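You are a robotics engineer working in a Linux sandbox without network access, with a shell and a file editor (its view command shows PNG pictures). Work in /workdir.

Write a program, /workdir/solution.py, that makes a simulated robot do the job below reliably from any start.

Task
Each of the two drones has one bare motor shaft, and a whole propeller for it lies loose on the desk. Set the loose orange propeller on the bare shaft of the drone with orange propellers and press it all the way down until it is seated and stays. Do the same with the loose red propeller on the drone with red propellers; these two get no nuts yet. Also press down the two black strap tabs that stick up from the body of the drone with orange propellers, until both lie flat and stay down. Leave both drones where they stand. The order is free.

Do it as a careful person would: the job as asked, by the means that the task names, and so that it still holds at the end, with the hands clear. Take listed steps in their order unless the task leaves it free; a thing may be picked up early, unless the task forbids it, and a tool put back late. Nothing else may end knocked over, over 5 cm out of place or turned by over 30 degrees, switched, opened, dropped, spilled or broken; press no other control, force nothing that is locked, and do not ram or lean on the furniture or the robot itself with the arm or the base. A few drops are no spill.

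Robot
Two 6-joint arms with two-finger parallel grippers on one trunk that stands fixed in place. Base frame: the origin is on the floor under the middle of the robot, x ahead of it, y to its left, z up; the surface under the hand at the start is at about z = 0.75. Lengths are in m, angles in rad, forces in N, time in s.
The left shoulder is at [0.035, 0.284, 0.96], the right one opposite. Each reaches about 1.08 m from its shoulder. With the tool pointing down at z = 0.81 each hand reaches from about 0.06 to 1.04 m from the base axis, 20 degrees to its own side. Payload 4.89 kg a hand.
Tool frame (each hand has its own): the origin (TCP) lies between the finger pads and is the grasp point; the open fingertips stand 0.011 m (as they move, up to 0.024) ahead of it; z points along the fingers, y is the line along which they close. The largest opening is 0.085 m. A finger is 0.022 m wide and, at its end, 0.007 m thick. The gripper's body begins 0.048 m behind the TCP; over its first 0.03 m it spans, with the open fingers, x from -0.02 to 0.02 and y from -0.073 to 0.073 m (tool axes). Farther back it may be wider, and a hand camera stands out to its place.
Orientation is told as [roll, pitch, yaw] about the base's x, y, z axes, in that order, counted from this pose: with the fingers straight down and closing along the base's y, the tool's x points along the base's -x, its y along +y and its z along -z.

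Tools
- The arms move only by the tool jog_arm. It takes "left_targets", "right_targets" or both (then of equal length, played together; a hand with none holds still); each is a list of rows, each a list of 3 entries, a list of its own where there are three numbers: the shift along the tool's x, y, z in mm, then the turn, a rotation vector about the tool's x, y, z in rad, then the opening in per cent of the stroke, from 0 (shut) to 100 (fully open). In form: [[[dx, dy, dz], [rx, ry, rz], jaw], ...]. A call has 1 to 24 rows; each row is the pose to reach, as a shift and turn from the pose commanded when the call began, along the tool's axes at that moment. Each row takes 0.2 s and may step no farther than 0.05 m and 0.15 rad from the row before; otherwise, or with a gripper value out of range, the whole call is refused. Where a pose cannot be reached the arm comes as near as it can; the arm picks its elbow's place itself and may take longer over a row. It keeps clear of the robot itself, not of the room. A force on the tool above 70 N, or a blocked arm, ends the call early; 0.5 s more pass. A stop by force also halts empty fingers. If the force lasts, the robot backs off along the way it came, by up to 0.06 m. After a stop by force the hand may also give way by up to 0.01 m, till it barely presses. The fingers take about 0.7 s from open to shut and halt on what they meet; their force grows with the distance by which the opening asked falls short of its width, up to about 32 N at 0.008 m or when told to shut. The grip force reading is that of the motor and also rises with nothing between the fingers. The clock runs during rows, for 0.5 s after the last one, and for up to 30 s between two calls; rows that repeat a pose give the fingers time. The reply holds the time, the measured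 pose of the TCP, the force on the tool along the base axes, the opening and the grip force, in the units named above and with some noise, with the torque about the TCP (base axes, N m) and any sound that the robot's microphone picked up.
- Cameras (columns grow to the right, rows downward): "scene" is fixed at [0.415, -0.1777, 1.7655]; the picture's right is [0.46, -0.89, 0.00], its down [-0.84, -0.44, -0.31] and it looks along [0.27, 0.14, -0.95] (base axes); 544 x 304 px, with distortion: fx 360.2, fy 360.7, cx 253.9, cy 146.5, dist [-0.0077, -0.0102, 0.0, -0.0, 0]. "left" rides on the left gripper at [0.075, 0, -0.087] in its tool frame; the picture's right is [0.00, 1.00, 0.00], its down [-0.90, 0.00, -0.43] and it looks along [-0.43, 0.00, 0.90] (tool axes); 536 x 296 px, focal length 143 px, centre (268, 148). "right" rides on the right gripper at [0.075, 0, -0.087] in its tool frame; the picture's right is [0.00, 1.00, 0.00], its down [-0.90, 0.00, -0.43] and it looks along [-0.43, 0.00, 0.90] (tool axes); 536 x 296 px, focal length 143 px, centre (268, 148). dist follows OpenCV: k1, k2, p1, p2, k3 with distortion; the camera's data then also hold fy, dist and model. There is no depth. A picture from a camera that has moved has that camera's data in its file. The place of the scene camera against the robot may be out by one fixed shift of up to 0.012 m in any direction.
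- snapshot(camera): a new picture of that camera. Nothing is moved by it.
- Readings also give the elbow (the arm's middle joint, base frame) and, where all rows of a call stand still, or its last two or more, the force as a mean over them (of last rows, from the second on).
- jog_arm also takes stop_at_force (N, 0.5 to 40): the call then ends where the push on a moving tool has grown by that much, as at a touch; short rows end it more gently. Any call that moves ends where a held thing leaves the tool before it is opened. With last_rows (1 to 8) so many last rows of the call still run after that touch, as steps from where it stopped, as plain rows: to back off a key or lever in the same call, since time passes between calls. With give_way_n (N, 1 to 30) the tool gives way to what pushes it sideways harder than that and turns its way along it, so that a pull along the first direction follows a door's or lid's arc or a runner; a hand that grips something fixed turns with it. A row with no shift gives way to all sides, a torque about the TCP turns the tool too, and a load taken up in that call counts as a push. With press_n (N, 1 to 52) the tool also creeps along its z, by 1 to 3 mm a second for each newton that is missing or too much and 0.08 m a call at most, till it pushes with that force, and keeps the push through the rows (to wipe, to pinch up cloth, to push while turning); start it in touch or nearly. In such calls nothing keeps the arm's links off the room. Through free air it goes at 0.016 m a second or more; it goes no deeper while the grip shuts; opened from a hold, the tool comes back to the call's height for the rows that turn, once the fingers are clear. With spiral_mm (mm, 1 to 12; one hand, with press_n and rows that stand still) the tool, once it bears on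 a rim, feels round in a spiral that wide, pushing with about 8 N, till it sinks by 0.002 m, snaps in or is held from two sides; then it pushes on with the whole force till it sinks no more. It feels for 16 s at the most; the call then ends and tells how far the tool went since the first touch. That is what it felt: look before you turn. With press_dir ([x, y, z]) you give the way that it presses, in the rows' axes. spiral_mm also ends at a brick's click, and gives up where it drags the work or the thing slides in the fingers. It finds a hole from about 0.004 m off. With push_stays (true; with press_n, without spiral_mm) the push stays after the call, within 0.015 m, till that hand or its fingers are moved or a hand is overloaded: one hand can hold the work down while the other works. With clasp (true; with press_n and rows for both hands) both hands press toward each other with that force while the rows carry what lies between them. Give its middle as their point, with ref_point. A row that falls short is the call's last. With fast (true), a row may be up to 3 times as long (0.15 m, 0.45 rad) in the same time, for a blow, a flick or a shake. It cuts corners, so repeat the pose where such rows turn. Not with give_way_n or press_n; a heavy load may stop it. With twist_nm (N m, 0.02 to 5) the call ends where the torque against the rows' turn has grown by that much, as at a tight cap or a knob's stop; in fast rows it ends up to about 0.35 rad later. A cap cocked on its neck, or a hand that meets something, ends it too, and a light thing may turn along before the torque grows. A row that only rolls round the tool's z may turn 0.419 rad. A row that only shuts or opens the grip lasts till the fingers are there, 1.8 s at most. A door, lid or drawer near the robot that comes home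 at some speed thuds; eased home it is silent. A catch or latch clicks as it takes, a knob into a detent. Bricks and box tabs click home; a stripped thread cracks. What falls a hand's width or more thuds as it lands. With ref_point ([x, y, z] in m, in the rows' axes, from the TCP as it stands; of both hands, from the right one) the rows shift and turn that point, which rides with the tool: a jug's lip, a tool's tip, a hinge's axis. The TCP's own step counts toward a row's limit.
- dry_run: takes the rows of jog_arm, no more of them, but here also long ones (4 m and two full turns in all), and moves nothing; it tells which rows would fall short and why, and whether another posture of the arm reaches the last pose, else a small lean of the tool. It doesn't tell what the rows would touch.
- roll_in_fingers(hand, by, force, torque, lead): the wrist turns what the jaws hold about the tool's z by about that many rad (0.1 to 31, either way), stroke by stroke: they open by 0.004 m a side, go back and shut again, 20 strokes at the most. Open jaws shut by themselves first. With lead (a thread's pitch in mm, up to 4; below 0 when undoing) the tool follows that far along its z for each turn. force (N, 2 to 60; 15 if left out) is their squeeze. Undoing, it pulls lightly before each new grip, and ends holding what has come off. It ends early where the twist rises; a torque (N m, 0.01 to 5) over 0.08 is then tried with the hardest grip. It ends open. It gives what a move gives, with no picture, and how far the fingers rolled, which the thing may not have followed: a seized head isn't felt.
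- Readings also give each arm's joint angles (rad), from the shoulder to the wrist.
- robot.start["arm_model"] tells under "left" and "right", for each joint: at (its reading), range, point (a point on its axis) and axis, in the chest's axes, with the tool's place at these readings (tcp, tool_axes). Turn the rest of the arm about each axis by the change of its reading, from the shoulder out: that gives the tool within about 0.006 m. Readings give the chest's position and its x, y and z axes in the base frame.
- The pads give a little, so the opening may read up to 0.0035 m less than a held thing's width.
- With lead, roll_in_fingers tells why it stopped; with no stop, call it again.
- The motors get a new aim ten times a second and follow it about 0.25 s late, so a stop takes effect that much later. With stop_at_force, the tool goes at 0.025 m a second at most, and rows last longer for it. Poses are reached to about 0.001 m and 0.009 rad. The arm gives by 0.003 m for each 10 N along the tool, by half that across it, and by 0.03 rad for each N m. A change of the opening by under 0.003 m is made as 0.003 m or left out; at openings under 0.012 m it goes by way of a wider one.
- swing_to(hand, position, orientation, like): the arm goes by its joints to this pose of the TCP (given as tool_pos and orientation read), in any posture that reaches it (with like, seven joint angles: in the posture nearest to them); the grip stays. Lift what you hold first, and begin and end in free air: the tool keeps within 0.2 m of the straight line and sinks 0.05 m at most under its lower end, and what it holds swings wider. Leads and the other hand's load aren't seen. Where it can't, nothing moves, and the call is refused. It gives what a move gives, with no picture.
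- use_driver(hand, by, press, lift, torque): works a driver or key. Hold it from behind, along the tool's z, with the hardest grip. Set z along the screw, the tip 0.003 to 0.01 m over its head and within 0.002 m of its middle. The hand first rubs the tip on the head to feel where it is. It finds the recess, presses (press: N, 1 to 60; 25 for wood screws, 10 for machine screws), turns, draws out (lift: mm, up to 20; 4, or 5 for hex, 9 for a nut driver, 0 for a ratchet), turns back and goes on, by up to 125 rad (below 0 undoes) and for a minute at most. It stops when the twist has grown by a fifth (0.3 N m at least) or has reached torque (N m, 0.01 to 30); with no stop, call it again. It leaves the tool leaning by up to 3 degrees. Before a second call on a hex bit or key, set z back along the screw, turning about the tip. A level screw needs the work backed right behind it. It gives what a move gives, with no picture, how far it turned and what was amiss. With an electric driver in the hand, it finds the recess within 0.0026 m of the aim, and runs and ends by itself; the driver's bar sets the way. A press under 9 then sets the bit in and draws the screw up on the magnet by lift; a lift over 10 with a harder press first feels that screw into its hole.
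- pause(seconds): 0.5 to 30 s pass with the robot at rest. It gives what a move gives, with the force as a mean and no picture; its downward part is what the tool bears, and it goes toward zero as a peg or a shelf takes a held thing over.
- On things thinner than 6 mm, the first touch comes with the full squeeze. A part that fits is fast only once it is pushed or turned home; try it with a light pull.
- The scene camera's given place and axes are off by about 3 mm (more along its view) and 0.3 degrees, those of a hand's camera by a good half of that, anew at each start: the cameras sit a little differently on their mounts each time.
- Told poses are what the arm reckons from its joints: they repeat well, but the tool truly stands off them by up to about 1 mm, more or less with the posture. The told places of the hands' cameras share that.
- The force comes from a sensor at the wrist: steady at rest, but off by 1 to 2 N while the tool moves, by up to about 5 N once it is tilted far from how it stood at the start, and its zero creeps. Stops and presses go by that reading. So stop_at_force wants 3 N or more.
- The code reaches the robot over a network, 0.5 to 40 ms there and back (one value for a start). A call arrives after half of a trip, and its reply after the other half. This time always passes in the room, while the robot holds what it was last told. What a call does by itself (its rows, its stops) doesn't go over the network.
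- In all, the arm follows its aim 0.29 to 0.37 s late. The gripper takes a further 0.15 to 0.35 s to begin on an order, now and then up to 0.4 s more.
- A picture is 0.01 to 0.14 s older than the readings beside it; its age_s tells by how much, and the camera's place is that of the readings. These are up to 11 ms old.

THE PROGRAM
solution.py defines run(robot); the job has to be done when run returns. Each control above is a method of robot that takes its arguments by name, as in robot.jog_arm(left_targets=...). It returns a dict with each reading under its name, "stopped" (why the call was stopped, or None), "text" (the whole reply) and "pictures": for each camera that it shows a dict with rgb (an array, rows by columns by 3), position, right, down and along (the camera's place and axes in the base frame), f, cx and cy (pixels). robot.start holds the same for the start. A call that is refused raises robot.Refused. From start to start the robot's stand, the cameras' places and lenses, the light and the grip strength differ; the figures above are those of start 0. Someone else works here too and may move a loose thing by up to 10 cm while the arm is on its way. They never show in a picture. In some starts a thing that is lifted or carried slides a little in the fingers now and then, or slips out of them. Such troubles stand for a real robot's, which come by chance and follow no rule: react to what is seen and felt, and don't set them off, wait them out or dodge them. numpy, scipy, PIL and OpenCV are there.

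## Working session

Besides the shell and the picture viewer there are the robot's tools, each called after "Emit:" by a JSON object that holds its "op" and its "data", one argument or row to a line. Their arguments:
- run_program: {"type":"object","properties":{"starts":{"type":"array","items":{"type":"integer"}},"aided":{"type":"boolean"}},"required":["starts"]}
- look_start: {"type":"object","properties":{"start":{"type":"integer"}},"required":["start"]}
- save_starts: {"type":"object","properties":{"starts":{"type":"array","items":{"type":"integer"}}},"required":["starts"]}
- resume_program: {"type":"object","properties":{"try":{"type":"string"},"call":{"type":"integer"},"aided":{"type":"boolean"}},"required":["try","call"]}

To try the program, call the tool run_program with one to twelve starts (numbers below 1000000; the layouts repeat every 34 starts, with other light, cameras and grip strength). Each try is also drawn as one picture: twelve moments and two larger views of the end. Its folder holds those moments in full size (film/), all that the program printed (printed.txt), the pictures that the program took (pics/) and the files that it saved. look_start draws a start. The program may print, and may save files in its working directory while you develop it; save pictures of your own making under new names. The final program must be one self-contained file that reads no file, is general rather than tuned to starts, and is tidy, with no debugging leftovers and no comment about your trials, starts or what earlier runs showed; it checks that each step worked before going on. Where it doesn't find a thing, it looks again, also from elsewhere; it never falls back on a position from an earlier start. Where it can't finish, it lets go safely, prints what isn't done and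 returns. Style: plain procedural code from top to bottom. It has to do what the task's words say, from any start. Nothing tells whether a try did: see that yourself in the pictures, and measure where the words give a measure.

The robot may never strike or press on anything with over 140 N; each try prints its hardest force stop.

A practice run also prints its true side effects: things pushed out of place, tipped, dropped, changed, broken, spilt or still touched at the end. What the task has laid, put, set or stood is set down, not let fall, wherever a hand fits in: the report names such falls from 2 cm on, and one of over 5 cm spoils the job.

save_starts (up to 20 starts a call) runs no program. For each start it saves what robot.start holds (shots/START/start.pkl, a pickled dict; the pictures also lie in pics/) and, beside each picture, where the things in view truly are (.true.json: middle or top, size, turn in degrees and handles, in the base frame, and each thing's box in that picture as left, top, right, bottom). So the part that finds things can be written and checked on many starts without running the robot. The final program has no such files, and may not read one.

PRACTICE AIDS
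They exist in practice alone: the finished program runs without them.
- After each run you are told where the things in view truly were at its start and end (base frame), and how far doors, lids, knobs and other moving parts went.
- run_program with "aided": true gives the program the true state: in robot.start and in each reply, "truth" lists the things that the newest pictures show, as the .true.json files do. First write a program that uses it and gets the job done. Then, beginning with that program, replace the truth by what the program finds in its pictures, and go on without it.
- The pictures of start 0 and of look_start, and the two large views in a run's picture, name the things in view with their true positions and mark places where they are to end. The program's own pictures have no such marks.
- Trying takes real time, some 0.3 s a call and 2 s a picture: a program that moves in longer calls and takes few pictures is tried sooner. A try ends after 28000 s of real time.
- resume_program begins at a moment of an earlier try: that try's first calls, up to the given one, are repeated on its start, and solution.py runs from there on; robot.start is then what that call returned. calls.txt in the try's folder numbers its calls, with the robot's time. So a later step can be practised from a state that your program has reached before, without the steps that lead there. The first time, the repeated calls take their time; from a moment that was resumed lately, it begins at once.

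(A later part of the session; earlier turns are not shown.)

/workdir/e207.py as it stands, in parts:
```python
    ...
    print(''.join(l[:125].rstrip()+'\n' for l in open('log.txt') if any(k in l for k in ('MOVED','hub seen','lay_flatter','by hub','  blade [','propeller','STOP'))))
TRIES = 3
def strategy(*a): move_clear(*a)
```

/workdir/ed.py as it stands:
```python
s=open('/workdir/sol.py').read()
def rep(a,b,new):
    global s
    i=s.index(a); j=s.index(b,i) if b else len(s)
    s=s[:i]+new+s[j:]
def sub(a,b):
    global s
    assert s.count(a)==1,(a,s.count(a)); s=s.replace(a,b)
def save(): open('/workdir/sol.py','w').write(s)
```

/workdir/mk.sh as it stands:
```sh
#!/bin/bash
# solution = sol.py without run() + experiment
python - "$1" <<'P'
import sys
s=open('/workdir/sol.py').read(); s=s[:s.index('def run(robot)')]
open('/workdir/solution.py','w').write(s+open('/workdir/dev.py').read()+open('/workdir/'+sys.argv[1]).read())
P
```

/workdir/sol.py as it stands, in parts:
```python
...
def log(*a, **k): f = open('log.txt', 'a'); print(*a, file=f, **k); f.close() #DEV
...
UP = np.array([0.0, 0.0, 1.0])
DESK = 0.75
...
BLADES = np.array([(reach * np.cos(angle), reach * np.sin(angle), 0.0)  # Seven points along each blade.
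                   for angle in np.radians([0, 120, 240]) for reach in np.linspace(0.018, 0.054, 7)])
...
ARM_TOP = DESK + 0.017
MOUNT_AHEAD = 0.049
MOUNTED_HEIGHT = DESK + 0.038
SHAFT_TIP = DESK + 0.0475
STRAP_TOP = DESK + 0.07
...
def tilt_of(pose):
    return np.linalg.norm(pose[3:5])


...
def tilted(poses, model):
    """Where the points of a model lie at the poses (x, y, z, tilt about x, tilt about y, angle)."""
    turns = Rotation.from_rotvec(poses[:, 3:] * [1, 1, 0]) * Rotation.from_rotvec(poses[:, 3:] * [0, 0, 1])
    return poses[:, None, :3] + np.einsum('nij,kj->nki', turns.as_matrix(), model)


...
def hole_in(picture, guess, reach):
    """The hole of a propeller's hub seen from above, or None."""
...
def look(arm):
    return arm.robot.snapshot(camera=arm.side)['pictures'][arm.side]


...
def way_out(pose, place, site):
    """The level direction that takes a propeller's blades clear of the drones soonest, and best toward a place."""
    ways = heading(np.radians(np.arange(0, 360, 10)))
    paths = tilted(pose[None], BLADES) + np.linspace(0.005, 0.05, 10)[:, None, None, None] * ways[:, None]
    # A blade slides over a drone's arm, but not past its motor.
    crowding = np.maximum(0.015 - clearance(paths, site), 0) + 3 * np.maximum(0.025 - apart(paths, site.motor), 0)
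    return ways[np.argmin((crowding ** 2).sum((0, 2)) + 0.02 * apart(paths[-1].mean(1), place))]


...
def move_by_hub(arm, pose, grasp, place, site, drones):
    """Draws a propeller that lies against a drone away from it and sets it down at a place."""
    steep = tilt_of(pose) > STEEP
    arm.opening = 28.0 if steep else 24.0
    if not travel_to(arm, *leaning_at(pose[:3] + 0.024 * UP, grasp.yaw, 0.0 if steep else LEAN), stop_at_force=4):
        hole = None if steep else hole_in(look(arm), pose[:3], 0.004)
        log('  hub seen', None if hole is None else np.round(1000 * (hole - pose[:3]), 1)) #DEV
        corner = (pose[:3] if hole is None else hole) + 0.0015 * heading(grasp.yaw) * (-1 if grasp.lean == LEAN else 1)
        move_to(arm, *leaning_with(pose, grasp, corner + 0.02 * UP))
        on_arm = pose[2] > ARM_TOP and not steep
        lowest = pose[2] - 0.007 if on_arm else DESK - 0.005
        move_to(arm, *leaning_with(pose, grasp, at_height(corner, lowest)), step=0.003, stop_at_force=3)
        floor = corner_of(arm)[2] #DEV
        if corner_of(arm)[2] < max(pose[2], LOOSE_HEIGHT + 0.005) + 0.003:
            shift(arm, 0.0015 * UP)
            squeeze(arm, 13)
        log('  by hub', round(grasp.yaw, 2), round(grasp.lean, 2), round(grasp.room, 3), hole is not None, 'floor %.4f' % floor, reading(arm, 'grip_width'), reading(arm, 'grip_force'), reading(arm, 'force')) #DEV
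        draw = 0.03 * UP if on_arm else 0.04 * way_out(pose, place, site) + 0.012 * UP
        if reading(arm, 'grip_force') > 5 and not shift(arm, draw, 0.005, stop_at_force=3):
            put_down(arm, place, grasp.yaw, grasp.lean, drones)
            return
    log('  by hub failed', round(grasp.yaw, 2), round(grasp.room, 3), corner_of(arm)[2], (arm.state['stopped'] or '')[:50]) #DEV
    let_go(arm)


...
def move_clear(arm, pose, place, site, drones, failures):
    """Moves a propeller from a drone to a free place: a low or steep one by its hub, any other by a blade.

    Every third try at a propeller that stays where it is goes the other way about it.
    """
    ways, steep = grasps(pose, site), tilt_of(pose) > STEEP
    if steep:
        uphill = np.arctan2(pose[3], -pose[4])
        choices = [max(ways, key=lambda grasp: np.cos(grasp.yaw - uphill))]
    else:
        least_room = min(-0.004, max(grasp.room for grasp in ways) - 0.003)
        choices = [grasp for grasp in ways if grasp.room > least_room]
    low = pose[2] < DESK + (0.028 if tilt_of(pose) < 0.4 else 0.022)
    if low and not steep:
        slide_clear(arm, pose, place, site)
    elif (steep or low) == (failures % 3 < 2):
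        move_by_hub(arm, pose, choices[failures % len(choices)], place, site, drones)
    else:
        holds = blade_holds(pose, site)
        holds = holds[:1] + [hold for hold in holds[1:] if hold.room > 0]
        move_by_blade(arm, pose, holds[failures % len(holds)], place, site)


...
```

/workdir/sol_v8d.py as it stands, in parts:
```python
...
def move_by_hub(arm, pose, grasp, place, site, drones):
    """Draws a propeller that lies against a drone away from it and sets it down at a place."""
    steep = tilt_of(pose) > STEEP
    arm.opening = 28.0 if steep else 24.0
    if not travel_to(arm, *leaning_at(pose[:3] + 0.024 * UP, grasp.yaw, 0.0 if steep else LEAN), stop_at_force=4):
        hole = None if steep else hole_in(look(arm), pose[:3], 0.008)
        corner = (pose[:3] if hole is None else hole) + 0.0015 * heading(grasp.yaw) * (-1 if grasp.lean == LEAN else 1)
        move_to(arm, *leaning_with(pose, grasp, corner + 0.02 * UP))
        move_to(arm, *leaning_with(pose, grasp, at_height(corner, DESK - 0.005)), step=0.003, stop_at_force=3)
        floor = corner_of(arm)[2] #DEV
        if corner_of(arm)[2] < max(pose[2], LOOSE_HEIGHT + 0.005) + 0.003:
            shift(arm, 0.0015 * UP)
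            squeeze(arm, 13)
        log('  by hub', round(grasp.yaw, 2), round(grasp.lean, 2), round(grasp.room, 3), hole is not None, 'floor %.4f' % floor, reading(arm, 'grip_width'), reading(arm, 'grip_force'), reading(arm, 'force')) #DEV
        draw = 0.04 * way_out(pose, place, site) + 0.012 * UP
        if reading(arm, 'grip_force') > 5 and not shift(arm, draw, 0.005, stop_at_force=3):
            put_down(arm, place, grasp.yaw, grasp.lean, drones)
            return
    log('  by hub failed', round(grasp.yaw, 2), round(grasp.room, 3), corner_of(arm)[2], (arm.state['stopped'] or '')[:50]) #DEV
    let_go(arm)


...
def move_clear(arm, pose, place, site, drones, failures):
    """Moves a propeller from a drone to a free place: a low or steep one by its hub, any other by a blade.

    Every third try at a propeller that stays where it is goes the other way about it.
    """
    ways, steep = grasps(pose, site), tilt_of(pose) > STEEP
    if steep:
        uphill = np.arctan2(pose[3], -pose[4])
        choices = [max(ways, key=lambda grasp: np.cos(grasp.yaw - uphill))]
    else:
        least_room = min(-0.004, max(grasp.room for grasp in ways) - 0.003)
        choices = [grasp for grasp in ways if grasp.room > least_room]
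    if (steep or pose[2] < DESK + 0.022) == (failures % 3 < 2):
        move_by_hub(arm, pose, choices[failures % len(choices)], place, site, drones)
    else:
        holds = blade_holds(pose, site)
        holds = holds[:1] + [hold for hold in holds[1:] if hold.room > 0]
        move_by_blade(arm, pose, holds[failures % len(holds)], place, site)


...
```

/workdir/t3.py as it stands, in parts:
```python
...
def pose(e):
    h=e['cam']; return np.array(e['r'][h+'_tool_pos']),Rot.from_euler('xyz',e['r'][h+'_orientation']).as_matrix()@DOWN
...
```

Emit:
{"op": "resume_program", "data": {
  "try": "092_start10",
  "call": 34,
  "aided": true
}}

```text
start 10: the program ran to its end; ended at 199 s after 81 calls; force stops 0; side effects: none; picture: runs/102_start10/film.png
truly, at the start (base frame, m): amber drone nose port motor middle [0.745, -0.205, 0.776], turned to -0.0 degrees (shut 0.0, open 360.0); red drone nose starboard motor middle [0.765, 0.209, 0.776], turned to 0.0 degrees (shut 0.0, open 360.0); amber drone nose strap tab middle [0.839, -0.075, 0.808], turned to 70.0 degrees (shut 0.0, open 70.0); amber drone tail strap tab middle [0.864, -0.201, 0.817], turned to 70.0 degrees (shut 0.0, open 70.0); amber nose port propeller middle [0.75, -0.396, 0.757], turned -90.0 degrees; drone video goggles middle [0.793, -0.592, 0.801], turned -20.0 degrees; amber tail port propeller middle [0.868, -0.221, 0.788], turned -90.0 degrees; padded pouch middle [0.92, -0.377, 0.77]; amber drone tail port motor middle [0.877, -0.228, 0.776], turned to -0.0 degrees (shut 0.0, open 360.0); red nose port propeller middle [0.74, 0.019, 0.786], turned -89.0 degrees; red drone nose strap tab middle [0.827, 0.147, 0.796], turned to -0.0 degrees (shut 0.0,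 open 70.0); amber drone nose battery strap middle [0.831, -0.13, 0.797], slid to -0.0 (shut -0.003, open 0.003); red drone nose port motor middle [0.736, 0.031, 0.775], turned to 0.3 degrees (shut 0.0, open 360.0); red drone nose battery strap middle [0.822, 0.122, 0.79], slid to -0.0 (shut -0.003, open 0.003); amber drone tail battery strap middle [0.873, -0.146, 0.797], slid to -0.0 (shut -0.003, open 0.003); amber-propeller drone middle [0.825, -0.126, 0.777], turned -99.0 degrees
truly, at the end (base frame, m): amber drone nose port motor middle [0.715, -0.204, 0.776], turned to -60.4 degrees (shut 0.0, open 360.0); red drone nose starboard motor middle [0.766, 0.209, 0.776], turned to 0.0 degrees (shut 0.0, open 360.0); amber drone nose strap tab middle [0.827, -0.131, 0.81], turned to -0.0 degrees (shut 0.0, open 70.0); amber drone tail strap tab middle [0.845, -0.2, 0.81], turned to -0.0 degrees (shut 0.0, open 70.0); amber drone power socket middle [0.9, -0.194, 0.805], turned to 32.0 degrees (shut -15.0, open 45.0); amber drone tail battery strap middle [0.854, -0.179, 0.797], slid to 0.0003 (shut -0.003, open 0.003); amber drone nose battery strap middle [0.817, -0.152, 0.797], slid to 0.0002 (shut -0.003, open 0.003); amber drone power wires middle [0.891, -0.183, 0.787], turned to -0.1 degrees (shut -10.0, open 10.0); amber tail port propeller middle [0.83, -0.25, 0.788], turned -105.0 degrees; amber tail starboard propeller middle [0.909, -0.105, 0.788], turned -105.0 degrees; amber drone tail port motor middle [0.837, -0.259, 0.776], turned to 0.0 degrees (shut 0.0, open 360.0); amber-propeller drone middle [0.813, -0.147, 0.777], turned -114.0 degrees; amber drone tail starboard motor middle [0.911, -0.091, 0.776], turned to 0.0 degrees (shut 0.0, open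 360.0); desk pad middle [0.825, -0.097, 0.751], turned -89.0 degrees; amber nose port propeller middle [0.746, -0.222, 0.762], turned -102.0 degrees; propeller nut middle [0.789, -0.035, 0.795], turned -106.0 degrees
truly, parts that move: amber drone nose port motor turns from 0 (shut) to 360 (open) degrees: -0 at the start, -60.4 to -0 on the way, -60.4 at the end; red drone nose starboard motor turns from 0 (shut) to 360 (open) degrees: 0 at the start, 0 to 0 on the way, 0 at the end; amber drone nose strap tab turns from 0 (shut) to 70 (open) degrees: 70 at the start, -0 to 70 on the way, -0 at the end; amber drone tail strap tab turns from 0 (shut) to 70 (open) degrees: 70 at the start, -0 to 70 on the way, -0 at the end; amber drone tail port motor turns from 0 (shut) to 360 (open) degrees: -0 at the start, -0 to -0 on the way, 0 at the end; red drone nose strap tab turns from 0 (shut) to 70 (open) degrees: -0 at the start, -0 to -0 on the way, -0 at the end; amber drone nose battery strap slides from -3 (shut) to 3 (open) mm: -0 at the start, -0 to 0.2 on the way, 0.2 at the end; red drone nose port motor turns from 0 (shut) to 360 (open) degrees: 0.3 at the start, 0.3 to 0.3 on the way, 0.3 at the end
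  propeller orange [ 0.776 -0.194  0.769  0.046  0.189  0.367]
     slide_clear:825 z 0.794 w 0.0000 STOP ([0.775, -0.209, 0.765], -98.0, 10, [0.75, 0.78])
  by hub slide from 0.7702 [-0.87 -0.5   0.  ]
     slide_clear:829 z 0.791 w 0.0000  ([0.743, -0.221, 0.763], -103.0, 12, [0.744, 0.782]) MOVED 31
  by hub slid [ 0.7371 -0.2158  0.7672] [1.  1.3 3.3]
  DRONE MOVED [-0.012 -0.021 -0.266]
  propeller orange [ 0.745 -0.207  0.772  0.099  0.21   0.293]
     slide_clear:825 z 0.793 w 0.0000 STOP ([0.743, -0.221, 0.764], -101.0, 10, [0.748, 0.78])
  by hub slide from 0.7695 [0.98 0.17 0.  ]
  by hub slid [ 0.7884 -0.1993  0.7614] [-0.4  0.3  0.8]
  propeller orange [ 0.748 -0.207  0.765  0.231  0.3    0.271]
     slide_clear:825 z 0.793 w 0.0000 STOP ([0.744, -0.221, 0.762], -103.0, 14, [0.741, 0.784])
  by hub slide from 0.7689 [ 0.98 -0.17  0.  ]
     slide_clear:829 z 0.784 w 0.0000  ([0.746, -0.222, 0.762], -102.0, 14, [0.741, 0.784]) MOVED 2
  by hub slid [ 0.7932 -0.2152  0.7596] [-0.6  0.   0.1]
```

Emit:
{"op": "resume_program", "data": {
  "try": "092_start12",
  "call": 94,
  "aided": true
}}

```text
start 12: the program ran to its end; ended at 276 s after 85 calls; force stops 0; side effects: amber drone was pushed out of place; picture: runs/103_start12/film.png
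truly, at the start (base frame, m): amber drone nose port motor middle [0.745, -0.255, 0.776], turned to -0.0 degrees (shut 0.0, open 360.0); red drone nose starboard motor middle [0.765, 0.159, 0.776], turned to 0.0 degrees (shut 0.0, open 360.0); amber drone nose strap tab middle [0.839, -0.125, 0.808], turned to 70.0 degrees (shut 0.0, open 70.0); amber drone tail strap tab middle [0.864, -0.251, 0.817], turned to 70.0 degrees (shut 0.0, open 70.0); amber nose port propeller middle [0.75, -0.446, 0.757], turned -90.0 degrees; red nose port propeller middle [0.74, -0.031, 0.786], turned -89.0 degrees; red drone nose port motor middle [0.736, -0.019, 0.775], turned to 0.3 degrees (shut 0.0, open 360.0); red drone nose strap tab middle [0.827, 0.097, 0.796], turned to -0.0 degrees (shut 0.0, open 70.0); red drone nose battery strap middle [0.822, 0.072, 0.79], slid to -0.0 (shut -0.003, open 0.003); amber tail port propeller middle [0.868, -0.271, 0.788], turned -90.0 degrees; amber drone nose battery strap middle [0.831, -0.18, 0.797], slid to -0.0 (shut -0.003, open 0.003); red-propeller drone middle [0.817, 0.059, 0.777], turned -99.0 degrees; amber drone tail port motor middle [0.877, -0.278, 0.776], turned to -0.0 degrees (shut 0.0, open 360.0); drone video goggles middle [0.793, -0.642, 0.801], turned -20.0 degrees; amber-propeller drone middle [0.825, -0.176, 0.777], turned -99.0 degrees; amber nose starboard propeller middle [0.777, -0.062, 0.788], turned -90.0 degrees
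truly, at the end (base frame, m): amber drone nose port motor middle [0.669, -0.335, 0.776], turned to -8.6 degrees (shut 0.0, open 360.0); red drone nose starboard motor middle [0.766, 0.158, 0.776], turned to 0.0 degrees (shut 0.0, open 360.0); amber drone nose strap tab middle [0.758, -0.236, 0.81], turned to -0.0 degrees (shut 0.0, open 70.0); amber drone tail strap tab middle [0.793, -0.298, 0.81], turned to -0.0 degrees (shut 0.0, open 70.0); amber drone power socket middle [0.845, -0.278, 0.805], turned to 32.0 degrees (shut -15.0, open 45.0); amber drone tail battery strap middle [0.797, -0.275, 0.797], slid to 0.0 (shut -0.003, open 0.003); amber drone nose battery strap middle [0.755, -0.259, 0.797], slid to 0.0004 (shut -0.003, open 0.003); amber drone power wires middle [0.834, -0.269, 0.787], turned to -0.1 degrees (shut -10.0, open 10.0); amber tail port propeller middle [0.792, -0.35, 0.788], turned -90.0 degrees; amber tail starboard propeller middle [0.83, -0.19, 0.788], turned -91.0 degrees; amber drone tail port motor middle [0.801, -0.357, 0.776], turned to -0.0 degrees (shut 0.0, open 360.0); amber drone tail starboard motor middle [0.829, -0.176, 0.776], turned to -1.1 degrees (shut 0.0, open 360.0); amber-propeller drone middle [0.749, -0.255, 0.777], turned -99.0 degrees; amber nose port propeller middle [0.697, -0.332, 0.766], turned -95.0 degrees; propeller nut middle [0.697, -0.153, 0.795], turned -104.0 degrees; amber nose starboard propeller middle [0.704, -0.143, 0.788], turned -104.0 degrees
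truly, parts that move: amber drone nose port motor turns from 0 (shut) to 360 (open) degrees: -0 at the start, -8.6 to 0.8 on the way, -8.6 at the end; red drone nose starboard motor turns from 0 (shut) to 360 (open) degrees: 0 at the start, 0 to 0 on the way, 0 at the end; amber drone nose strap tab turns from 0 (shut) to 70 (open) degrees: 70 at the start, -0 to 70 on the way, -0 at the end; amber drone tail strap tab turns from 0 (shut) to 70 (open) degrees: 70 at the start, -0 to 70 on the way, -0 at the end; red drone nose port motor turns from 0 (shut) to 360 (open) degrees: 0.3 at the start, 0.3 to 0.3 on the way, 0.3 at the end; red drone nose strap tab turns from 0 (shut) to 70 (open) degrees: -0 at the start, -0 to -0 on the way, -0 at the end; red drone nose battery strap slides from -3 (shut) to 3 (open) mm: -0 at the start, -0 to -0 on the way, -0 at the end; amber drone nose battery strap slides from -3 (shut) to 3 (open) mm: -0 at the start, -0 to 0.4 on the way, 0.4 at the end
  propeller orange [ 0.771 -0.235  0.771 -0.17   0.007  0.324]
     slide_clear:825 z 0.797 w 0.0000 STOP ([0.772, -0.251, 0.767], -97.0, 13, [0.746, 0.789])
  by hub slide from 0.7733 [-0.64 -0.77  0.  ]
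     slide_clear:829 z 0.793 w 0.0000  ([0.748, -0.28, 0.765], -95.0, 16, [0.74, 0.789]) MOVED 38
  by hub slid [ 0.7411 -0.2704  0.7689] [1.1 1.7 2.7]
  DRONE MOVED [-0.026 -0.028  0.034]
  propeller orange [ 0.746 -0.264  0.77   0.352 -0.241  0.424]
     slide_clear:825 z 0.797 w 0.0000 STOP ([0.748, -0.281, 0.767], -96.0, 13, [0.747, 0.788])
  by hub slide from 0.7735 [-0.64 -0.77  0.  ]
     slide_clear:829 z 0.792 w 0.0000  ([0.727, -0.309, 0.764], -93.0, 13, [0.744, 0.784]) MOVED 36
  by hub slid [ 0.7174 -0.2982  0.7679] [0.9 1.9 3.2]
  DRONE MOVED [-0.026 -0.027  0.024]
  propeller orange [ 0.727 -0.296  0.766  0.293  0.152  0.428]
     slide_clear:825 z 0.796 w 0.0000 STOP ([0.727, -0.31, 0.768], -92.0, 6, [0.756, 0.781])
  by hub slide from 0.7725 [-0.77 -0.64  0.  ]
     slide_clear:829 z 0.792 w 0.0000  ([0.699, -0.331, 0.764], -92.0, 17, [0.738, 0.79]) MOVED 35
  by hub slid [ 0.6923 -0.3245  0.7678] [0.9 1.3 2.6]
  DRONE MOVED [-0.025 -0.024 -0.065]
```

```bash
cd /workdir; cp sol_v8d.py sol.py; python - <<'E'
exec(open('ed.py').read())
sub("hole = None if steep else hole_in(look(arm), pose[:3], 0.008)","hole = None if steep else hole_in(look(arm), pose[:3], 0.004)\n        log('  hub seen', None if hole is None else np.round(1000 * (hole - pose[:3]), 1)) #DEV")
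sub("    if (steep or pose[2] < DESK + 0.022) == (failures % 3 < 2):","    low = pose[2] < DESK + (0.028 if tilt_of(pose) < 0.4 else 0.022)\n    if (steep or low) == (failures % 3 < 2):")
sub("    paths = tilted(pose[None], BLADES) + np.linspace","    paths = tilted(pose[None], np.r_[BLADES, np.zeros((3, 3))]) + np.linspace")
sub("        draw = 0.04 * way_out(pose, place, site) + 0.012 * UP\n","        on_arm = pose[2] > ARM_TOP and not steep\n        draw = 0.03 * UP if on_arm else 0.04 * way_out(pose, place, site) + 0.012 * UP\n")
sub("MOUNT_AHEAD = 0.049\n","MOUNT_AHEAD = 0.049\nARM_TOP = DESK + 0.017\n")
save()
s=open('e207.py').read()
s=s.replace("TRIES = 3","TRIES = 6")
open('e207.py','w').write(s)
E
./mk.sh e207.py
```

```text
(no output)
```

Emit:
{"op": "resume_program", "data": {
  "try": "092_start10",
  "call": 34,
  "aided": true
}}

```text
start 10: the program ran to its end; ended at 296 s after 169 calls; force stops 0; side effects: none; picture: runs/104_start10/film.png
truly, at the start (base frame, m): amber drone nose port motor middle [0.745, -0.205, 0.776], turned to -0.0 degrees (shut 0.0, open 360.0); red drone nose starboard motor middle [0.765, 0.209, 0.776], turned to 0.0 degrees (shut 0.0, open 360.0); amber drone nose strap tab middle [0.839, -0.075, 0.808], turned to 70.0 degrees (shut 0.0, open 70.0); amber drone tail strap tab middle [0.864, -0.201, 0.817], turned to 70.0 degrees (shut 0.0, open 70.0); amber nose port propeller middle [0.75, -0.396, 0.757], turned -90.0 degrees; drone video goggles middle [0.793, -0.592, 0.801], turned -20.0 degrees; amber tail port propeller middle [0.868, -0.221, 0.788], turned -90.0 degrees; padded pouch middle [0.92, -0.377, 0.77]; amber drone tail port motor middle [0.877, -0.228, 0.776], turned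 to -0.0 degrees (shut 0.0, open 360.0); red nose port propeller middle [0.74, 0.019, 0.786], turned -89.0 degrees; red drone nose strap tab middle [0.827, 0.147, 0.796], turned to -0.0 degrees (shut 0.0, open 70.0); amber drone nose battery strap middle [0.831, -0.13, 0.797], slid to -0.0 (shut -0.003, open 0.003); red drone nose port motor middle [0.736, 0.031, 0.775], turned to 0.3 degrees (shut 0.0, open 360.0); red drone nose battery strap middle [0.822, 0.122, 0.79], slid to -0.0 (shut -0.003, open 0.003); amber drone tail battery strap middle [0.873, -0.146, 0.797], slid to -0.0 (shut -0.003, open 0.003); amber-propeller drone middle [0.825, -0.126, 0.777], turned -99.0 degrees
truly, at the end (base frame, m): amber drone nose port motor middle [0.739, -0.202, 0.776], turned to -5.7 degrees (shut 0.0, open 360.0); red drone nose starboard motor middle [0.766, 0.209, 0.776], turned to 0.0 degrees (shut 0.0, open 360.0); amber drone nose strap tab middle [0.835, -0.109, 0.81], turned to -0.0 degrees (shut 0.0, open 70.0); amber drone tail strap tab middle [0.866, -0.173, 0.81], turned to -0.0 degrees (shut 0.0, open 70.0); amber drone power socket middle [0.918, -0.157, 0.805], turned to 32.0 degrees (shut -15.0, open 45.0); amber drone tail battery strap middle [0.871, -0.151, 0.797], slid to 0.0002 (shut -0.003, open 0.003); amber drone nose battery strap middle [0.83, -0.132, 0.797], slid to 0.0001 (shut -0.003, open 0.003); amber drone power wires middle [0.908, -0.147, 0.787], turned to -0.1 degrees (shut -10.0, open 10.0); amber tail port propeller middle [0.861, -0.225, 0.788], turned -93.0 degrees; amber tail starboard propeller middle [0.91, -0.068, 0.788], turned -93.0 degrees; amber drone tail port motor middle [0.87, -0.233, 0.776], turned to 0.0 degrees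 (shut 0.0, open 360.0); amber-propeller drone middle [0.824, -0.128, 0.777], turned -102.0 degrees; amber drone tail starboard motor middle [0.91, -0.053, 0.776], turned to 0.0 degrees (shut 0.0, open 360.0); amber nose port propeller middle [0.78, -0.209, 0.771], turned -81.0 degrees; desk pad middle [0.825, -0.097, 0.751], turned -89.0 degrees; propeller nut middle [0.868, 0.009, 0.793], turned -90.0 degrees
truly, parts that move: amber drone nose port motor turns from 0 (shut) to 360 (open) degrees: -0 at the start, -5.7 to -0 on the way, -5.7 at the end; red drone nose starboard motor turns from 0 (shut) to 360 (open) degrees: 0 at the start, 0 to 0 on the way, 0 at the end; amber drone nose strap tab turns from 0 (shut) to 70 (open) degrees: 70 at the start, -0 to 70 on the way, -0 at the end; amber drone tail strap tab turns from 0 (shut) to 70 (open) degrees: 70 at the start, -0 to 70 on the way, -0 at the end; amber drone tail port motor turns from 0 (shut) to 360 (open) degrees: -0 at the start, -0 to -0 on the way, 0 at the end; red drone nose strap tab turns from 0 (shut) to 70 (open) degrees: -0 at the start, -0 to -0 on the way, -0 at the end; amber drone nose battery strap slides from -3 (shut) to 3 (open) mm: -0 at the start, -0 to 0.1 on the way, 0.1 at the end; red drone nose port motor turns from 0 (shut) to 360 (open) degrees: 0.3 at the start, 0.3 to 0.3 on the way, 0.3 at the end
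  propeller orange [ 0.774 -0.195  0.772  0.059  0.251  0.358]
  hub seen [ 1.6 -2.2  0. ]
     move_by_hub:768 z 0.790 w 0.0203 STOP ([0.774, -0.209, 0.763], -99.0, 15, [0.74, 0.786])
  by hub -0.95 0.68 -0.011 True floor 0.7661 0.0112 0.4 [ 2.7  0.8 -3.4]
  by hub failed -0.95 -0.011 0.7681208076717656
  propeller orange [ 0.774 -0.198  0.768  0.221  0.215  0.387]
  hub seen [-2.  -0.2  0. ]
     move_by_hub:768 z 0.791 w 0.0208 STOP ([0.772, -0.212, 0.762], -98.0, 13, [0.742, 0.782]) MOVED 2
  by hub -1.97 0.89 -0.012 True floor 0.7699 0.0109 0.0 [ 0.8  3.1 -5.8]
  by hub failed -1.97 -0.012 0.7713246609774796
  propeller orange [ 0.772 -0.198  0.769  0.133  0.273  0.373]
  blade [ [ 0.764 -0.245  0.764] 0.012
     move_by_blade:800 z 0.779 w 0.0273 STOP ([0.771, -0.212, 0.763], -98.0, 15, [0.74, 0.786])
  blade [ taken 0.7791 0.7796 0.0104 [-0.9  0.   2.3] 0.7
  propeller orange [ 0.771 -0.197  0.77   0.131  0.232  0.372]
  by hub failed 0.11 -0.012 0.8027892001627378
  propeller orange [ 0.771 -0.197  0.771  0.127  0.229  0.367]
  hub seen [ 1.3 -2.7  0. ]
     move_by_hub:768 z 0.789 w 0.0208 STOP ([0.769, -0.211, 0.763], -100.0, 15, [0.74, 0.785]) MOVED 2
  by hub -0.94 0.68 -0.012 True floor 0.7654 0.0104 0.1 [ 2.9  1.4 -2.2]
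  by hub failed -0.94 -0.012 0.7671143102007674
  propeller orange [ 0.765 -0.198  0.768  0.116  0.175  0.334]
  blade [ [ 0.73  -0.167  0.778] 0.002
  blade [ taken 0.7856 0.7856 0.0104 [-0.5  0.5  0.4] 0.0
```

Emit:
{"op": "resume_program", "data": {
  "try": "092_start12",
  "call": 94,
  "aided": true
}}

```text
start 12: the program ran to its end; ended at 255 s after 86 calls; force stops 0; side effects: none; picture: runs/105_start12/film.png
truly, at the start (base frame, m): amber drone nose port motor middle [0.745, -0.255, 0.776], turned to -0.0 degrees (shut 0.0, open 360.0); red drone nose starboard motor middle [0.765, 0.159, 0.776], turned to 0.0 degrees (shut 0.0, open 360.0); amber drone nose strap tab middle [0.839, -0.125, 0.808], turned to 70.0 degrees (shut 0.0, open 70.0); amber drone tail strap tab middle [0.864, -0.251, 0.817], turned to 70.0 degrees (shut 0.0, open 70.0); amber nose port propeller middle [0.75, -0.446, 0.757], turned -90.0 degrees; red nose port propeller middle [0.74, -0.031, 0.786], turned -89.0 degrees; red drone nose port motor middle [0.736, -0.019, 0.775], turned to 0.3 degrees (shut 0.0, open 360.0); red drone nose strap tab middle [0.827, 0.097, 0.796], turned to -0.0 degrees (shut 0.0, open 70.0); red drone nose battery strap middle [0.822, 0.072, 0.79], slid to -0.0 (shut -0.003, open 0.003); amber tail port propeller middle [0.868, -0.271, 0.788], turned -90.0 degrees; amber drone nose battery strap middle [0.831, -0.18, 0.797], slid to -0.0 (shut -0.003, open 0.003); red-propeller drone middle [0.817, 0.059, 0.777], turned -99.0 degrees; amber drone tail port motor middle [0.877, -0.278, 0.776], turned to -0.0 degrees (shut 0.0, open 360.0); drone video goggles middle [0.793, -0.642, 0.801], turned -20.0 degrees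; amber-propeller drone middle [0.825, -0.176, 0.777], turned -99.0 degrees; amber nose starboard propeller middle [0.777, -0.062, 0.788], turned -90.0 degrees
truly, at the end (base frame, m): amber drone nose port motor middle [0.741, -0.254, 0.776], turned to -9.5 degrees (shut 0.0, open 360.0); red drone nose starboard motor middle [0.766, 0.159, 0.776], turned to 0.0 degrees (shut 0.0, open 360.0); amber drone nose strap tab middle [0.834, -0.159, 0.81], turned to -0.0 degrees (shut 0.0, open 70.0); amber drone tail strap tab middle [0.867, -0.222, 0.81], turned to -0.0 degrees (shut 0.0, open 70.0); amber nose port propeller middle [0.701, -0.429, 0.757], turned -106.0 degrees; amber tail port propeller middle [0.863, -0.274, 0.788], turned -92.0 degrees; padded pouch middle [0.92, -0.427, 0.77]; amber drone tail port motor middle [0.873, -0.282, 0.776], turned to -0.0 degrees (shut 0.0, open 360.0); amber drone tail battery strap middle [0.871, -0.2, 0.797], slid to 0.0 (shut -0.003, open 0.003); amber drone nose battery strap middle [0.83, -0.182, 0.797], slid to -0.0 (shut -0.003, open 0.003); amber drone power socket middle [0.919, -0.205, 0.805], turned to 32.0 degrees (shut -15.0, open 45.0); drone video goggles middle [0.793, -0.642, 0.801], turned -20.0 degrees; speaker volume knob middle [1.0, -0.454, 0.777], turned to 130.0 degrees (shut 0.0, open 270.0); amber drone power wires middle [0.908, -0.195, 0.787], turned to -0.0 degrees (shut -10.0, open 10.0); amber-propeller drone middle [0.825, -0.177, 0.777], turned -101.0 degrees; main speaker middle [1.064, -0.408, 0.837], turned -93.0 degrees
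truly, parts that move: amber drone nose port motor turns from 0 (shut) to 360 (open) degrees: -0 at the start, -9.5 to -0 on the way, -9.5 at the end; red drone nose starboard motor turns from 0 (shut) to 360 (open) degrees: 0 at the start, 0 to 0 on the way, 0 at the end; amber drone nose strap tab turns from 0 (shut) to 70 (open) degrees: 70 at the start, -0 to 70 on the way, -0 at the end; amber drone tail strap tab turns from 0 (shut) to 70 (open) degrees: 70 at the start, -0 to 70 on the way, -0 at the end; red drone nose port motor turns from 0 (shut) to 360 (open) degrees: 0.3 at the start, 0.3 to 0.3 on the way, 0.3 at the end; red drone nose strap tab turns from 0 (shut) to 70 (open) degrees: -0 at the start, -0 to -0 on the way, -0 at the end; red drone nose battery strap slides from -3 (shut) to 3 (open) mm: -0 at the start, -0 to -0 on the way, -0 at the end; amber drone nose battery strap slides from -3 (shut) to 3 (open) mm: -0 at the start, -0 to -0 on the way, -0 at the end
  propeller orange [ 0.77  -0.235  0.773 -0.125 -0.014  0.337]
  hub seen [ 2.2 -0.2  0. ]
     move_by_hub:768 z 0.794 w 0.0200 STOP ([0.767, -0.25, 0.767], -111.0, 12, [0.747, 0.786]) MOVED 3
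  by hub -0.97 0.68 -0.009 True floor 0.7678 0.0108 0.1 [ 0.1 -0.7  0. ]
  by hub failed -0.97 -0.009 0.769312494301726
  DRONE MOVED [-0.001 -0.001 -0.041]
  propeller orange [ 0.771 -0.24   0.771  0.069  0.186  0.207]
  hub seen [2.6 0.2 0. ]
     move_by_hub:768 z 0.788 w 0.0207 STOP ([0.77, -0.254, 0.764], -109.0, 18, [0.738, 0.791])
  by hub -1.1 0.68 -0.013 True floor 0.7644 0.0129 18.5 [-0.5 -0.9  0.4]
     move_by_hub:777 z 0.782 w 0.0129 STOP ([0.701, -0.429, 0.757], -106.0, 0, [0.753, 0.761])
  propeller orange [ 0.703 -0.416  0.756  0.     0.     0.236]
```

```bash
cd /workdir; python - <<'E'
exec(open('ed.py').read())
sub('''    paths = tilted(pose[None], np.r_[BLADES, np.zeros((3, 3))]) + np.linspace(0.005, 0.05, 10)[:, None, None, None] * ways[:, None]
''','''    points = tilted(pose[None], np.r_[BLADES, np.zeros((3, 3))])  # The hub counts as three points.
    paths = points + np.linspace(0.005, 0.05, 10)[:, None, None, None] * ways[:, None]
''')
sub("takes a propeller's blades clear of the drones soonest","takes a propeller clear of the drones soonest")
sub('''    """Draws a propeller that lies against a drone away from it and sets it down at a place."""''','''    """Draws a propeller away from a drone, or lifts it off the drone's arm, and sets it down at a place."""''')
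save()
E
sed -n '/^def way_out/,/^def blade_holds/p' sol.py; cp sol.py sol_v9.py; cp sol.py solution.py; grep -v '#DEV' sol.py | awk 'length>120'
```

```text
def way_out(pose, place, site):
    """The level direction that takes a propeller clear of the drones soonest, and best toward a place."""
    ways = heading(np.radians(np.arange(0, 360, 10)))
    points = tilted(pose[None], np.r_[BLADES, np.zeros((3, 3))])  # The hub counts as three points.
    paths = points + np.linspace(0.005, 0.05, 10)[:, None, None, None] * ways[:, None]
    # A blade slides over a drone's arm, but not past its motor.
    crowding = np.maximum(0.015 - clearance(paths, site), 0) + 3 * np.maximum(0.025 - apart(paths, site.motor), 0)
    return ways[np.argmin((crowding ** 2).sum((0, 2)) + 0.02 * apart(paths[-1].mean(1), place))]


def leaning_with(pose, grasp, corner):
    """Like leaning_at, but with a roll as well, for a hand that follows the propeller's tilt as far as it may."""
    most = grasp.lean if tilt_of(pose) > STEEP else 0.3
    tilt = Rotation.from_rotvec(np.r_[pose[3:5], 0.0] * most / max(tilt_of(pose), most))
    ahead = Rotation.from_euler('z', grasp.yaw)
    roll, pitch, turn = (ahead.inv() * tilt * ahead * Rotation.from_euler('y', grasp.lean)).as_euler('xyz')
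    yaw = np.clip(grasp.yaw + turn, YAW_RANGE[0], -YAW_RANGE[0])
    return corner - tool_axes([roll, pitch, yaw]) @ CORNER, yaw, pitch, roll


def move_by_hub(arm, pose, grasp, place, site, drones):
    """Draws a propeller away from a drone, or lifts it off the drone's arm, and sets it down at a place."""
    steep = tilt_of(pose) > STEEP
    arm.opening = 28.0 if steep else 24.0
    if not travel_to(arm, *leaning_at(pose[:3] + 0.024 * UP, grasp.yaw, 0.0 if steep else LEAN), stop_at_force=4):
        hole = None if steep else hole_in(look(arm), pose[:3], 0.004)
        log('  hub seen', None if hole is None else np.round(1000 * (hole - pose[:3]), 1)) #DEV
        corner = (pose[:3] if hole is None else hole) + 0.0015 * heading(grasp.yaw) * (-1 if grasp.lean == LEAN else 1)
        move_to(arm, *leaning_with(pose, grasp, corner + 0.02 * UP))
        move_to(arm, *leaning_with(pose, grasp, at_height(corner, DESK - 0.005)), step=0.003, stop_at_force=3)
        floor = corner_of(arm)[2] #DEV
        if corner_of(arm)[2] < max(pose[2], LOOSE_HEIGHT + 0.005) + 0.003:
            shift(arm, 0.0015 * UP)
            squeeze(arm, 13)
        log('  by hub', round(grasp.yaw, 2), round(grasp.lean, 2), round(grasp.room, 3), hole is not None, 'floor %.4f' % floor, reading(arm, 'grip_width'), reading(arm, 'grip_force'), reading(arm, 'force')) #DEV
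        on_arm = pose[2] > ARM_TOP and not steep
        draw = 0.03 * UP if on_arm else 0.04 * way_out(pose, place, site) + 0.012 * UP
        if reading(arm, 'grip_force') > 5 and not shift(arm, draw, 0.005, stop_at_force=3):
            put_down(arm, place, grasp.yaw, grasp.lean, drones)
            return
    log('  by hub failed', round(grasp.yaw, 2), round(grasp.room, 3), corner_of(arm)[2], (arm.state['stopped'] or '')[:50]) #DEV
    let_go(arm)


def blade_holds(pose, site):
```

Emit:
{"op": "run_program", "data": {
  "starts": [73,74,75,76,77,78,79,80,81,82,83,84]
}}

```text
start 73: the program ran to its end; ended at 174 s after 95 calls; force stops 0; side effects: none; picture: runs/106_start73/film.png
truly, at the start (base frame, m): amber drone nose port motor middle [0.695, -0.155, 0.776], turned to -0.0 degrees (shut 0.0, open 360.0); red drone nose starboard motor middle [0.715, 0.259, 0.776], turned to 0.0 degrees (shut 0.0, open 360.0); amber drone nose strap tab middle [0.789, -0.025, 0.808], turned to 70.0 degrees (shut 0.0, open 70.0); amber drone tail strap tab middle [0.814, -0.151, 0.817], turned to 70.0 degrees (shut 0.0, open 70.0); amber nose port propeller middle [0.7, -0.346, 0.757], turned -90.0 degrees; red nose port propeller middle [0.69, 0.069, 0.786], turned -89.0 degrees; red drone nose port motor middle [0.686, 0.081, 0.775], turned to 0.3 degrees (shut 0.0, open 360.0); red drone nose strap tab middle [0.777, 0.197, 0.796], turned to -0.0 degrees (shut 0.0, open 70.0); red drone nose battery strap middle [0.772, 0.172, 0.79], slid to -0.0 (shut -0.003, open 0.003); red-propeller drone middle [0.767, 0.159, 0.777], turned -99.0 degrees; amber nose starboard propeller middle [0.727, 0.038, 0.788], turned -90.0 degrees; red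 drone tail strap tab middle [0.807, 0.115, 0.797], turned to -0.0 degrees (shut 0.0, open 70.0); red drone tail battery strap middle [0.812, 0.14, 0.792], slid to -0.0 (shut -0.003, open 0.003); amber drone nose starboard motor middle [0.723, 0.026, 0.776], turned to -0.1 degrees (shut 0.0, open 360.0); amber tail port propeller middle [0.818, -0.171, 0.788], turned -90.0 degrees; amber drone tail port motor middle [0.827, -0.178, 0.776], turned to -0.0 degrees (shut 0.0, open 360.0)
truly, at the end (base frame, m): amber drone nose port motor middle [0.696, -0.156, 0.774], turned to -1.6 degrees (shut 0.0, open 360.0); red drone nose starboard motor middle [0.716, 0.259, 0.776], turned to 2.0 degrees (shut 0.0, open 360.0); amber drone nose strap tab middle [0.782, -0.056, 0.811], turned to -0.0 degrees (shut 0.0, open 70.0); amber drone tail strap tab middle [0.819, -0.117, 0.812], turned to -0.0 degrees (shut 0.0, open 70.0); drone video goggles middle [0.743, -0.542, 0.801], turned -20.0 degrees; red nose starboard propeller middle [0.716, 0.248, 0.786], turned -53.0 degrees; tied strap bundle middle [0.831, 0.297, 0.77], turned -88.0 degrees; red drone nose strap tab middle [0.777, 0.197, 0.796], turned to -0.0 degrees (shut 0.0, open 70.0); amber nose port propeller middle [0.692, -0.171, 0.786], turned -103.0 degrees; padded pouch middle [0.87, -0.327, 0.77]; red drone nose battery strap middle [0.772, 0.172, 0.79], slid to -0.0 (shut -0.003, open 0.003); red tail starboard propeller middle [0.845, 0.248, 0.786], turned -90.0 degrees; yellow battery plug middle [0.899, 0.474, 0.754], turned -180.0 degrees; yellow battery black lead middle [0.893, 0.548, 0.758]; red drone tail starboard motor middle [0.848, 0.236, 0.776], turned to 0.5 degrees (shut 0.0, open 360.0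); red-propeller drone middle [0.766, 0.159, 0.777], turned -100.0 degrees
truly, parts that move: amber drone nose port motor turns from 0 (shut) to 360 (open) degrees: -0 at the start, -1.6 to -0 on the way, -1.6 at the end; red drone nose starboard motor turns from 0 (shut) to 360 (open) degrees: 0 at the start, 0 to 2 on the way, 2 at the end; amber drone nose strap tab turns from 0 (shut) to 70 (open) degrees: 70 at the start, -0 to 70 on the way, -0 at the end; amber drone tail strap tab turns from 0 (shut) to 70 (open) degrees: 70 at the start, -0 to 70 on the way, -0 at the end; red drone nose port motor turns from 0 (shut) to 360 (open) degrees: 0.3 at the start, 0.3 to 0.3 on the way, 0.3 at the end; red drone nose strap tab turns from 0 (shut) to 70 (open) degrees: -0 at the start, -0 to -0 on the way, -0 at the end; red drone nose battery strap slides from -3 (shut) to 3 (open) mm: -0 at the start, -0 to -0 on the way, -0 at the end; red drone tail strap tab turns from 0 (shut) to 70 (open) degrees: -0 at the start, -0 to -0 on the way, -0 at the end
Both propellers are seated and both tabs lie flat.

start 74: the program ran to its end; ended at 189 s after 118 calls; force stops 0; side effects: none; picture: runs/106_start74/film.png
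truly, at the start (base frame, m): amber drone nose port motor middle [0.745, -0.205, 0.776], turned to -0.0 degrees (shut 0.0, open 360.0); red drone nose starboard motor middle [0.765, 0.209, 0.776], turned to 0.0 degrees (shut 0.0, open 360.0); amber drone nose strap tab middle [0.839, -0.075, 0.808], turned to 70.0 degrees (shut 0.0, open 70.0); amber drone tail strap tab middle [0.864, -0.201, 0.817], turned to 70.0 degrees (shut 0.0, open 70.0); red drone nose strap tab middle [0.827, 0.147, 0.796], turned to -0.0 degrees (shut 0.0, open 70.0); red nose starboard propeller middle [0.763, 0.371, 0.754], turned -90.0 degrees; red drone nose battery strap middle [0.822, 0.122, 0.79], slid to -0.0 (shut -0.003, open 0.003); red nose port propeller middle [0.74, 0.019, 0.786], turned -89.0 degrees; red-propeller drone middle [0.817, 0.109, 0.777], turned -99.0 degrees; red drone nose port motor middle [0.736, 0.031, 0.775], turned to 0.3 degrees (shut 0.0, open 360.0); tied strap bundle middle [0.881, 0.246, 0.77], turned -88.0 degrees; red tail starboard propeller middle [0.894, 0.199, 0.786], turned -90.0 degrees; red drone tail battery strap middle [0.861, 0.09, 0.792], slid to -0.0 (shut -0.003, open 0.003); red drone tail strap tab middle [0.857, 0.065, 0.797], turned to -0.0 degrees (shut 0.0, open 70.0); red drone tail starboard motor middle [0.897, 0.187, 0.776], turned to -0.3 degrees (shut 0.0, open 360.0); amber nose port propeller middle [0.75, -0.396, 0.757], turned -90.0 degrees
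truly, at the end (base frame, m): amber drone nose port motor middle [0.746, -0.206, 0.774], turned to 11.4 degrees (shut 0.0, open 360.0); red drone nose starboard motor middle [0.766, 0.209, 0.776], turned to 3.5 degrees (shut 0.0, open 360.0); amber drone nose strap tab middle [0.832, -0.106, 0.811], turned to -0.0 degrees (shut 0.0, open 70.0); amber drone tail strap tab middle [0.869, -0.167, 0.812], turned to -0.0 degrees (shut 0.0, open 70.0); drone video goggles middle [0.793, -0.592, 0.801], turned -20.0 degrees; amber nose port propeller middle [0.741, -0.222, 0.786], turned -103.0 degrees; red nose starboard propeller middle [0.766, 0.198, 0.786], turned -53.0 degrees; padded pouch middle [0.92, -0.377, 0.77]; propeller nut middle [0.878, -0.226, 0.798], turned -89.0 degrees; amber tail port propeller middle [0.869, -0.219, 0.79], turned -89.0 degrees; tied strap bundle middle [0.881, 0.247, 0.77], turned -88.0 degrees
truly, parts that move: amber drone nose port motor turns from 0 (shut) to 360 (open) degrees: -0 at the start, -0 to 12 on the way, 11.4 at the end; red drone nose starboard motor turns from 0 (shut) to 360 (open) degrees: 0 at the start, 0 to 3.5 on the way, 3.5 at the end; amber drone nose strap tab turns from 0 (shut) to 70 (open) degrees: 70 at the start, -0 to 70 on the way, -0 at the end; amber drone tail strap tab turns from 0 (shut) to 70 (open) degrees: 70 at the start, -0 to 70 on the way, -0 at the end; red drone nose strap tab turns from 0 (shut) to 70 (open) degrees: -0 at the start, -0 to -0 on the way, -0 at the end; red drone nose battery strap slides from -3 (shut) to 3 (open) mm: -0 at the start, -0 to -0 on the way, -0 at the end; red drone nose port motor turns from 0 (shut) to 360 (open) degrees: 0.3 at the start, 0.3 to 0.3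 on the way, 0.3 at the end; red drone tail battery strap slides from -3 (shut) to 3 (open) mm: -0 at the start, -0 to -0 on the way, -0 at the end
Both propellers are seated and both tabs lie flat.

start 75: the program ran to its end; ended at 206 s after 127 calls; force stops 0; side effects: none; picture: runs/106_start75/film.png
truly, at the start (base frame, m): amber drone nose port motor middle [0.695, -0.205, 0.776], turned to -0.0 degrees (shut 0.0, open 360.0); red drone nose starboard motor middle [0.715, 0.209, 0.776], turned to 0.0 degrees (shut 0.0, open 360.0); amber drone nose strap tab middle [0.789, -0.075, 0.808], turned to 70.0 degrees (shut 0.0, open 70.0); amber drone tail strap tab middle [0.814, -0.201, 0.817], turned to 70.0 degrees (shut 0.0, open 70.0); red drone nose strap tab middle [0.777, 0.147, 0.796], turned to -0.0 degrees (shut 0.0, open 70.0); red drone nose battery strap middle [0.772, 0.122, 0.79], slid to -0.0 (shut -0.003, open 0.003); red nose port propeller middle [0.69, 0.019, 0.786], turned -89.0 degrees; red-propeller drone middle [0.767, 0.109, 0.777], turned -99.0 degrees; red drone nose port motor middle [0.686, 0.031, 0.775], turned to 0.3 degrees (shut 0.0, open 360.0); red drone tail battery strap middle [0.811, 0.09, 0.792], slid to -0.0 (shut -0.003, open 0.003); red drone tail strap tab middle [0.807, 0.065, 0.797], turned to -0.0 degrees (shut 0.0, open 70.0); red tail starboard propeller middle [0.844, 0.199, 0.786], turned -90.0 degrees; red drone power socket middle [0.865, 0.099, 0.807], turned to 8.0 degrees (shut -15.0, open 45.0); amber nose starboard propeller middle [0.727, -0.012, 0.788], turned -90.0 degrees; red drone tail starboard motor middle [0.847, 0.187, 0.776], turned to -0.3 degrees (shut 0.0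, open 360.0); red drone power wires middle [0.854, 0.093, 0.788], turned to -0.0 degrees (shut -10.0, open 10.0)
truly, at the end (base frame, m): amber drone nose port motor middle [0.697, -0.207, 0.774], turned to -4.9 degrees (shut 0.0, open 360.0); red drone nose starboard motor middle [0.717, 0.209, 0.776], turned to 0.4 degrees (shut 0.0, open 360.0); amber drone nose strap tab middle [0.782, -0.105, 0.811], turned to -0.0 degrees (shut 0.0, open 70.0); amber drone tail strap tab middle [0.82, -0.166, 0.812], turned to -0.0 degrees (shut 0.0, open 70.0); drone video goggles middle [0.743, -0.592, 0.801], turned -20.0 degrees; amber nose port propeller middle [0.693, -0.222, 0.786], turned -103.0 degrees; red nose starboard propeller middle [0.715, 0.198, 0.786], turned -61.0 degrees; padded pouch middle [0.87, -0.377, 0.77]; propeller nut middle [0.83, -0.225, 0.798], turned -88.0 degrees; amber tail port propeller middle [0.821, -0.218, 0.79], turned -88.0 degrees; yellow battery black lead middle [0.893, 0.498, 0.758]; tied strap bundle middle [0.831, 0.247, 0.77], turned -88.0 degrees; yellow battery red lead middle [0.901, 0.499, 0.762]; amber drone tail port motor middle [0.831, -0.225, 0.778], turned to -0.0 degrees (shut 0.0, open 360.0); yellow battery plug middle [0.899, 0.424, 0.754], turned -180.0 degrees; red drone nose strap tab middle [0.777, 0.147, 0.796], turned to -0.0 degrees (shut 0.0, open 70.0)
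truly, parts that move: amber drone nose port motor turns from 0 (shut) to 360 (open) degrees: -0 at the start, -4.9 to -0 on the way, -4.9 at the end; red drone nose starboard motor turns from 0 (shut) to 360 (open) degrees: 0 at the start, 0 to 0.4 on the way, 0.4 at the end; amber drone nose strap tab turns from 0 (shut) to 70 (open) degrees: 70 at the start, -0 to 70 on the way, -0 at the end; amber drone tail strap tab turns from 0 (shut) to 70 (open) degrees: 70 at the start, -0 to 70 on the way, -0 at the end; red drone nose strap tab turns from 0 (shut) to 70 (open) degrees: -0 at the start, -0 to -0 on the way, -0 at the end; red drone nose battery strap slides from -3 (shut) to 3 (open) mm: -0 at the start, -0 to -0 on the way, -0 at the end; red drone nose port motor turns from 0 (shut) to 360 (open) degrees: 0.3 at the start, 0.3 to 0.3 on the way, 0.3 at the end; red drone tail battery strap slides from -3 (shut) to 3 (open) mm: -0 at the start, -0 to -0 on the way, -0 at the end
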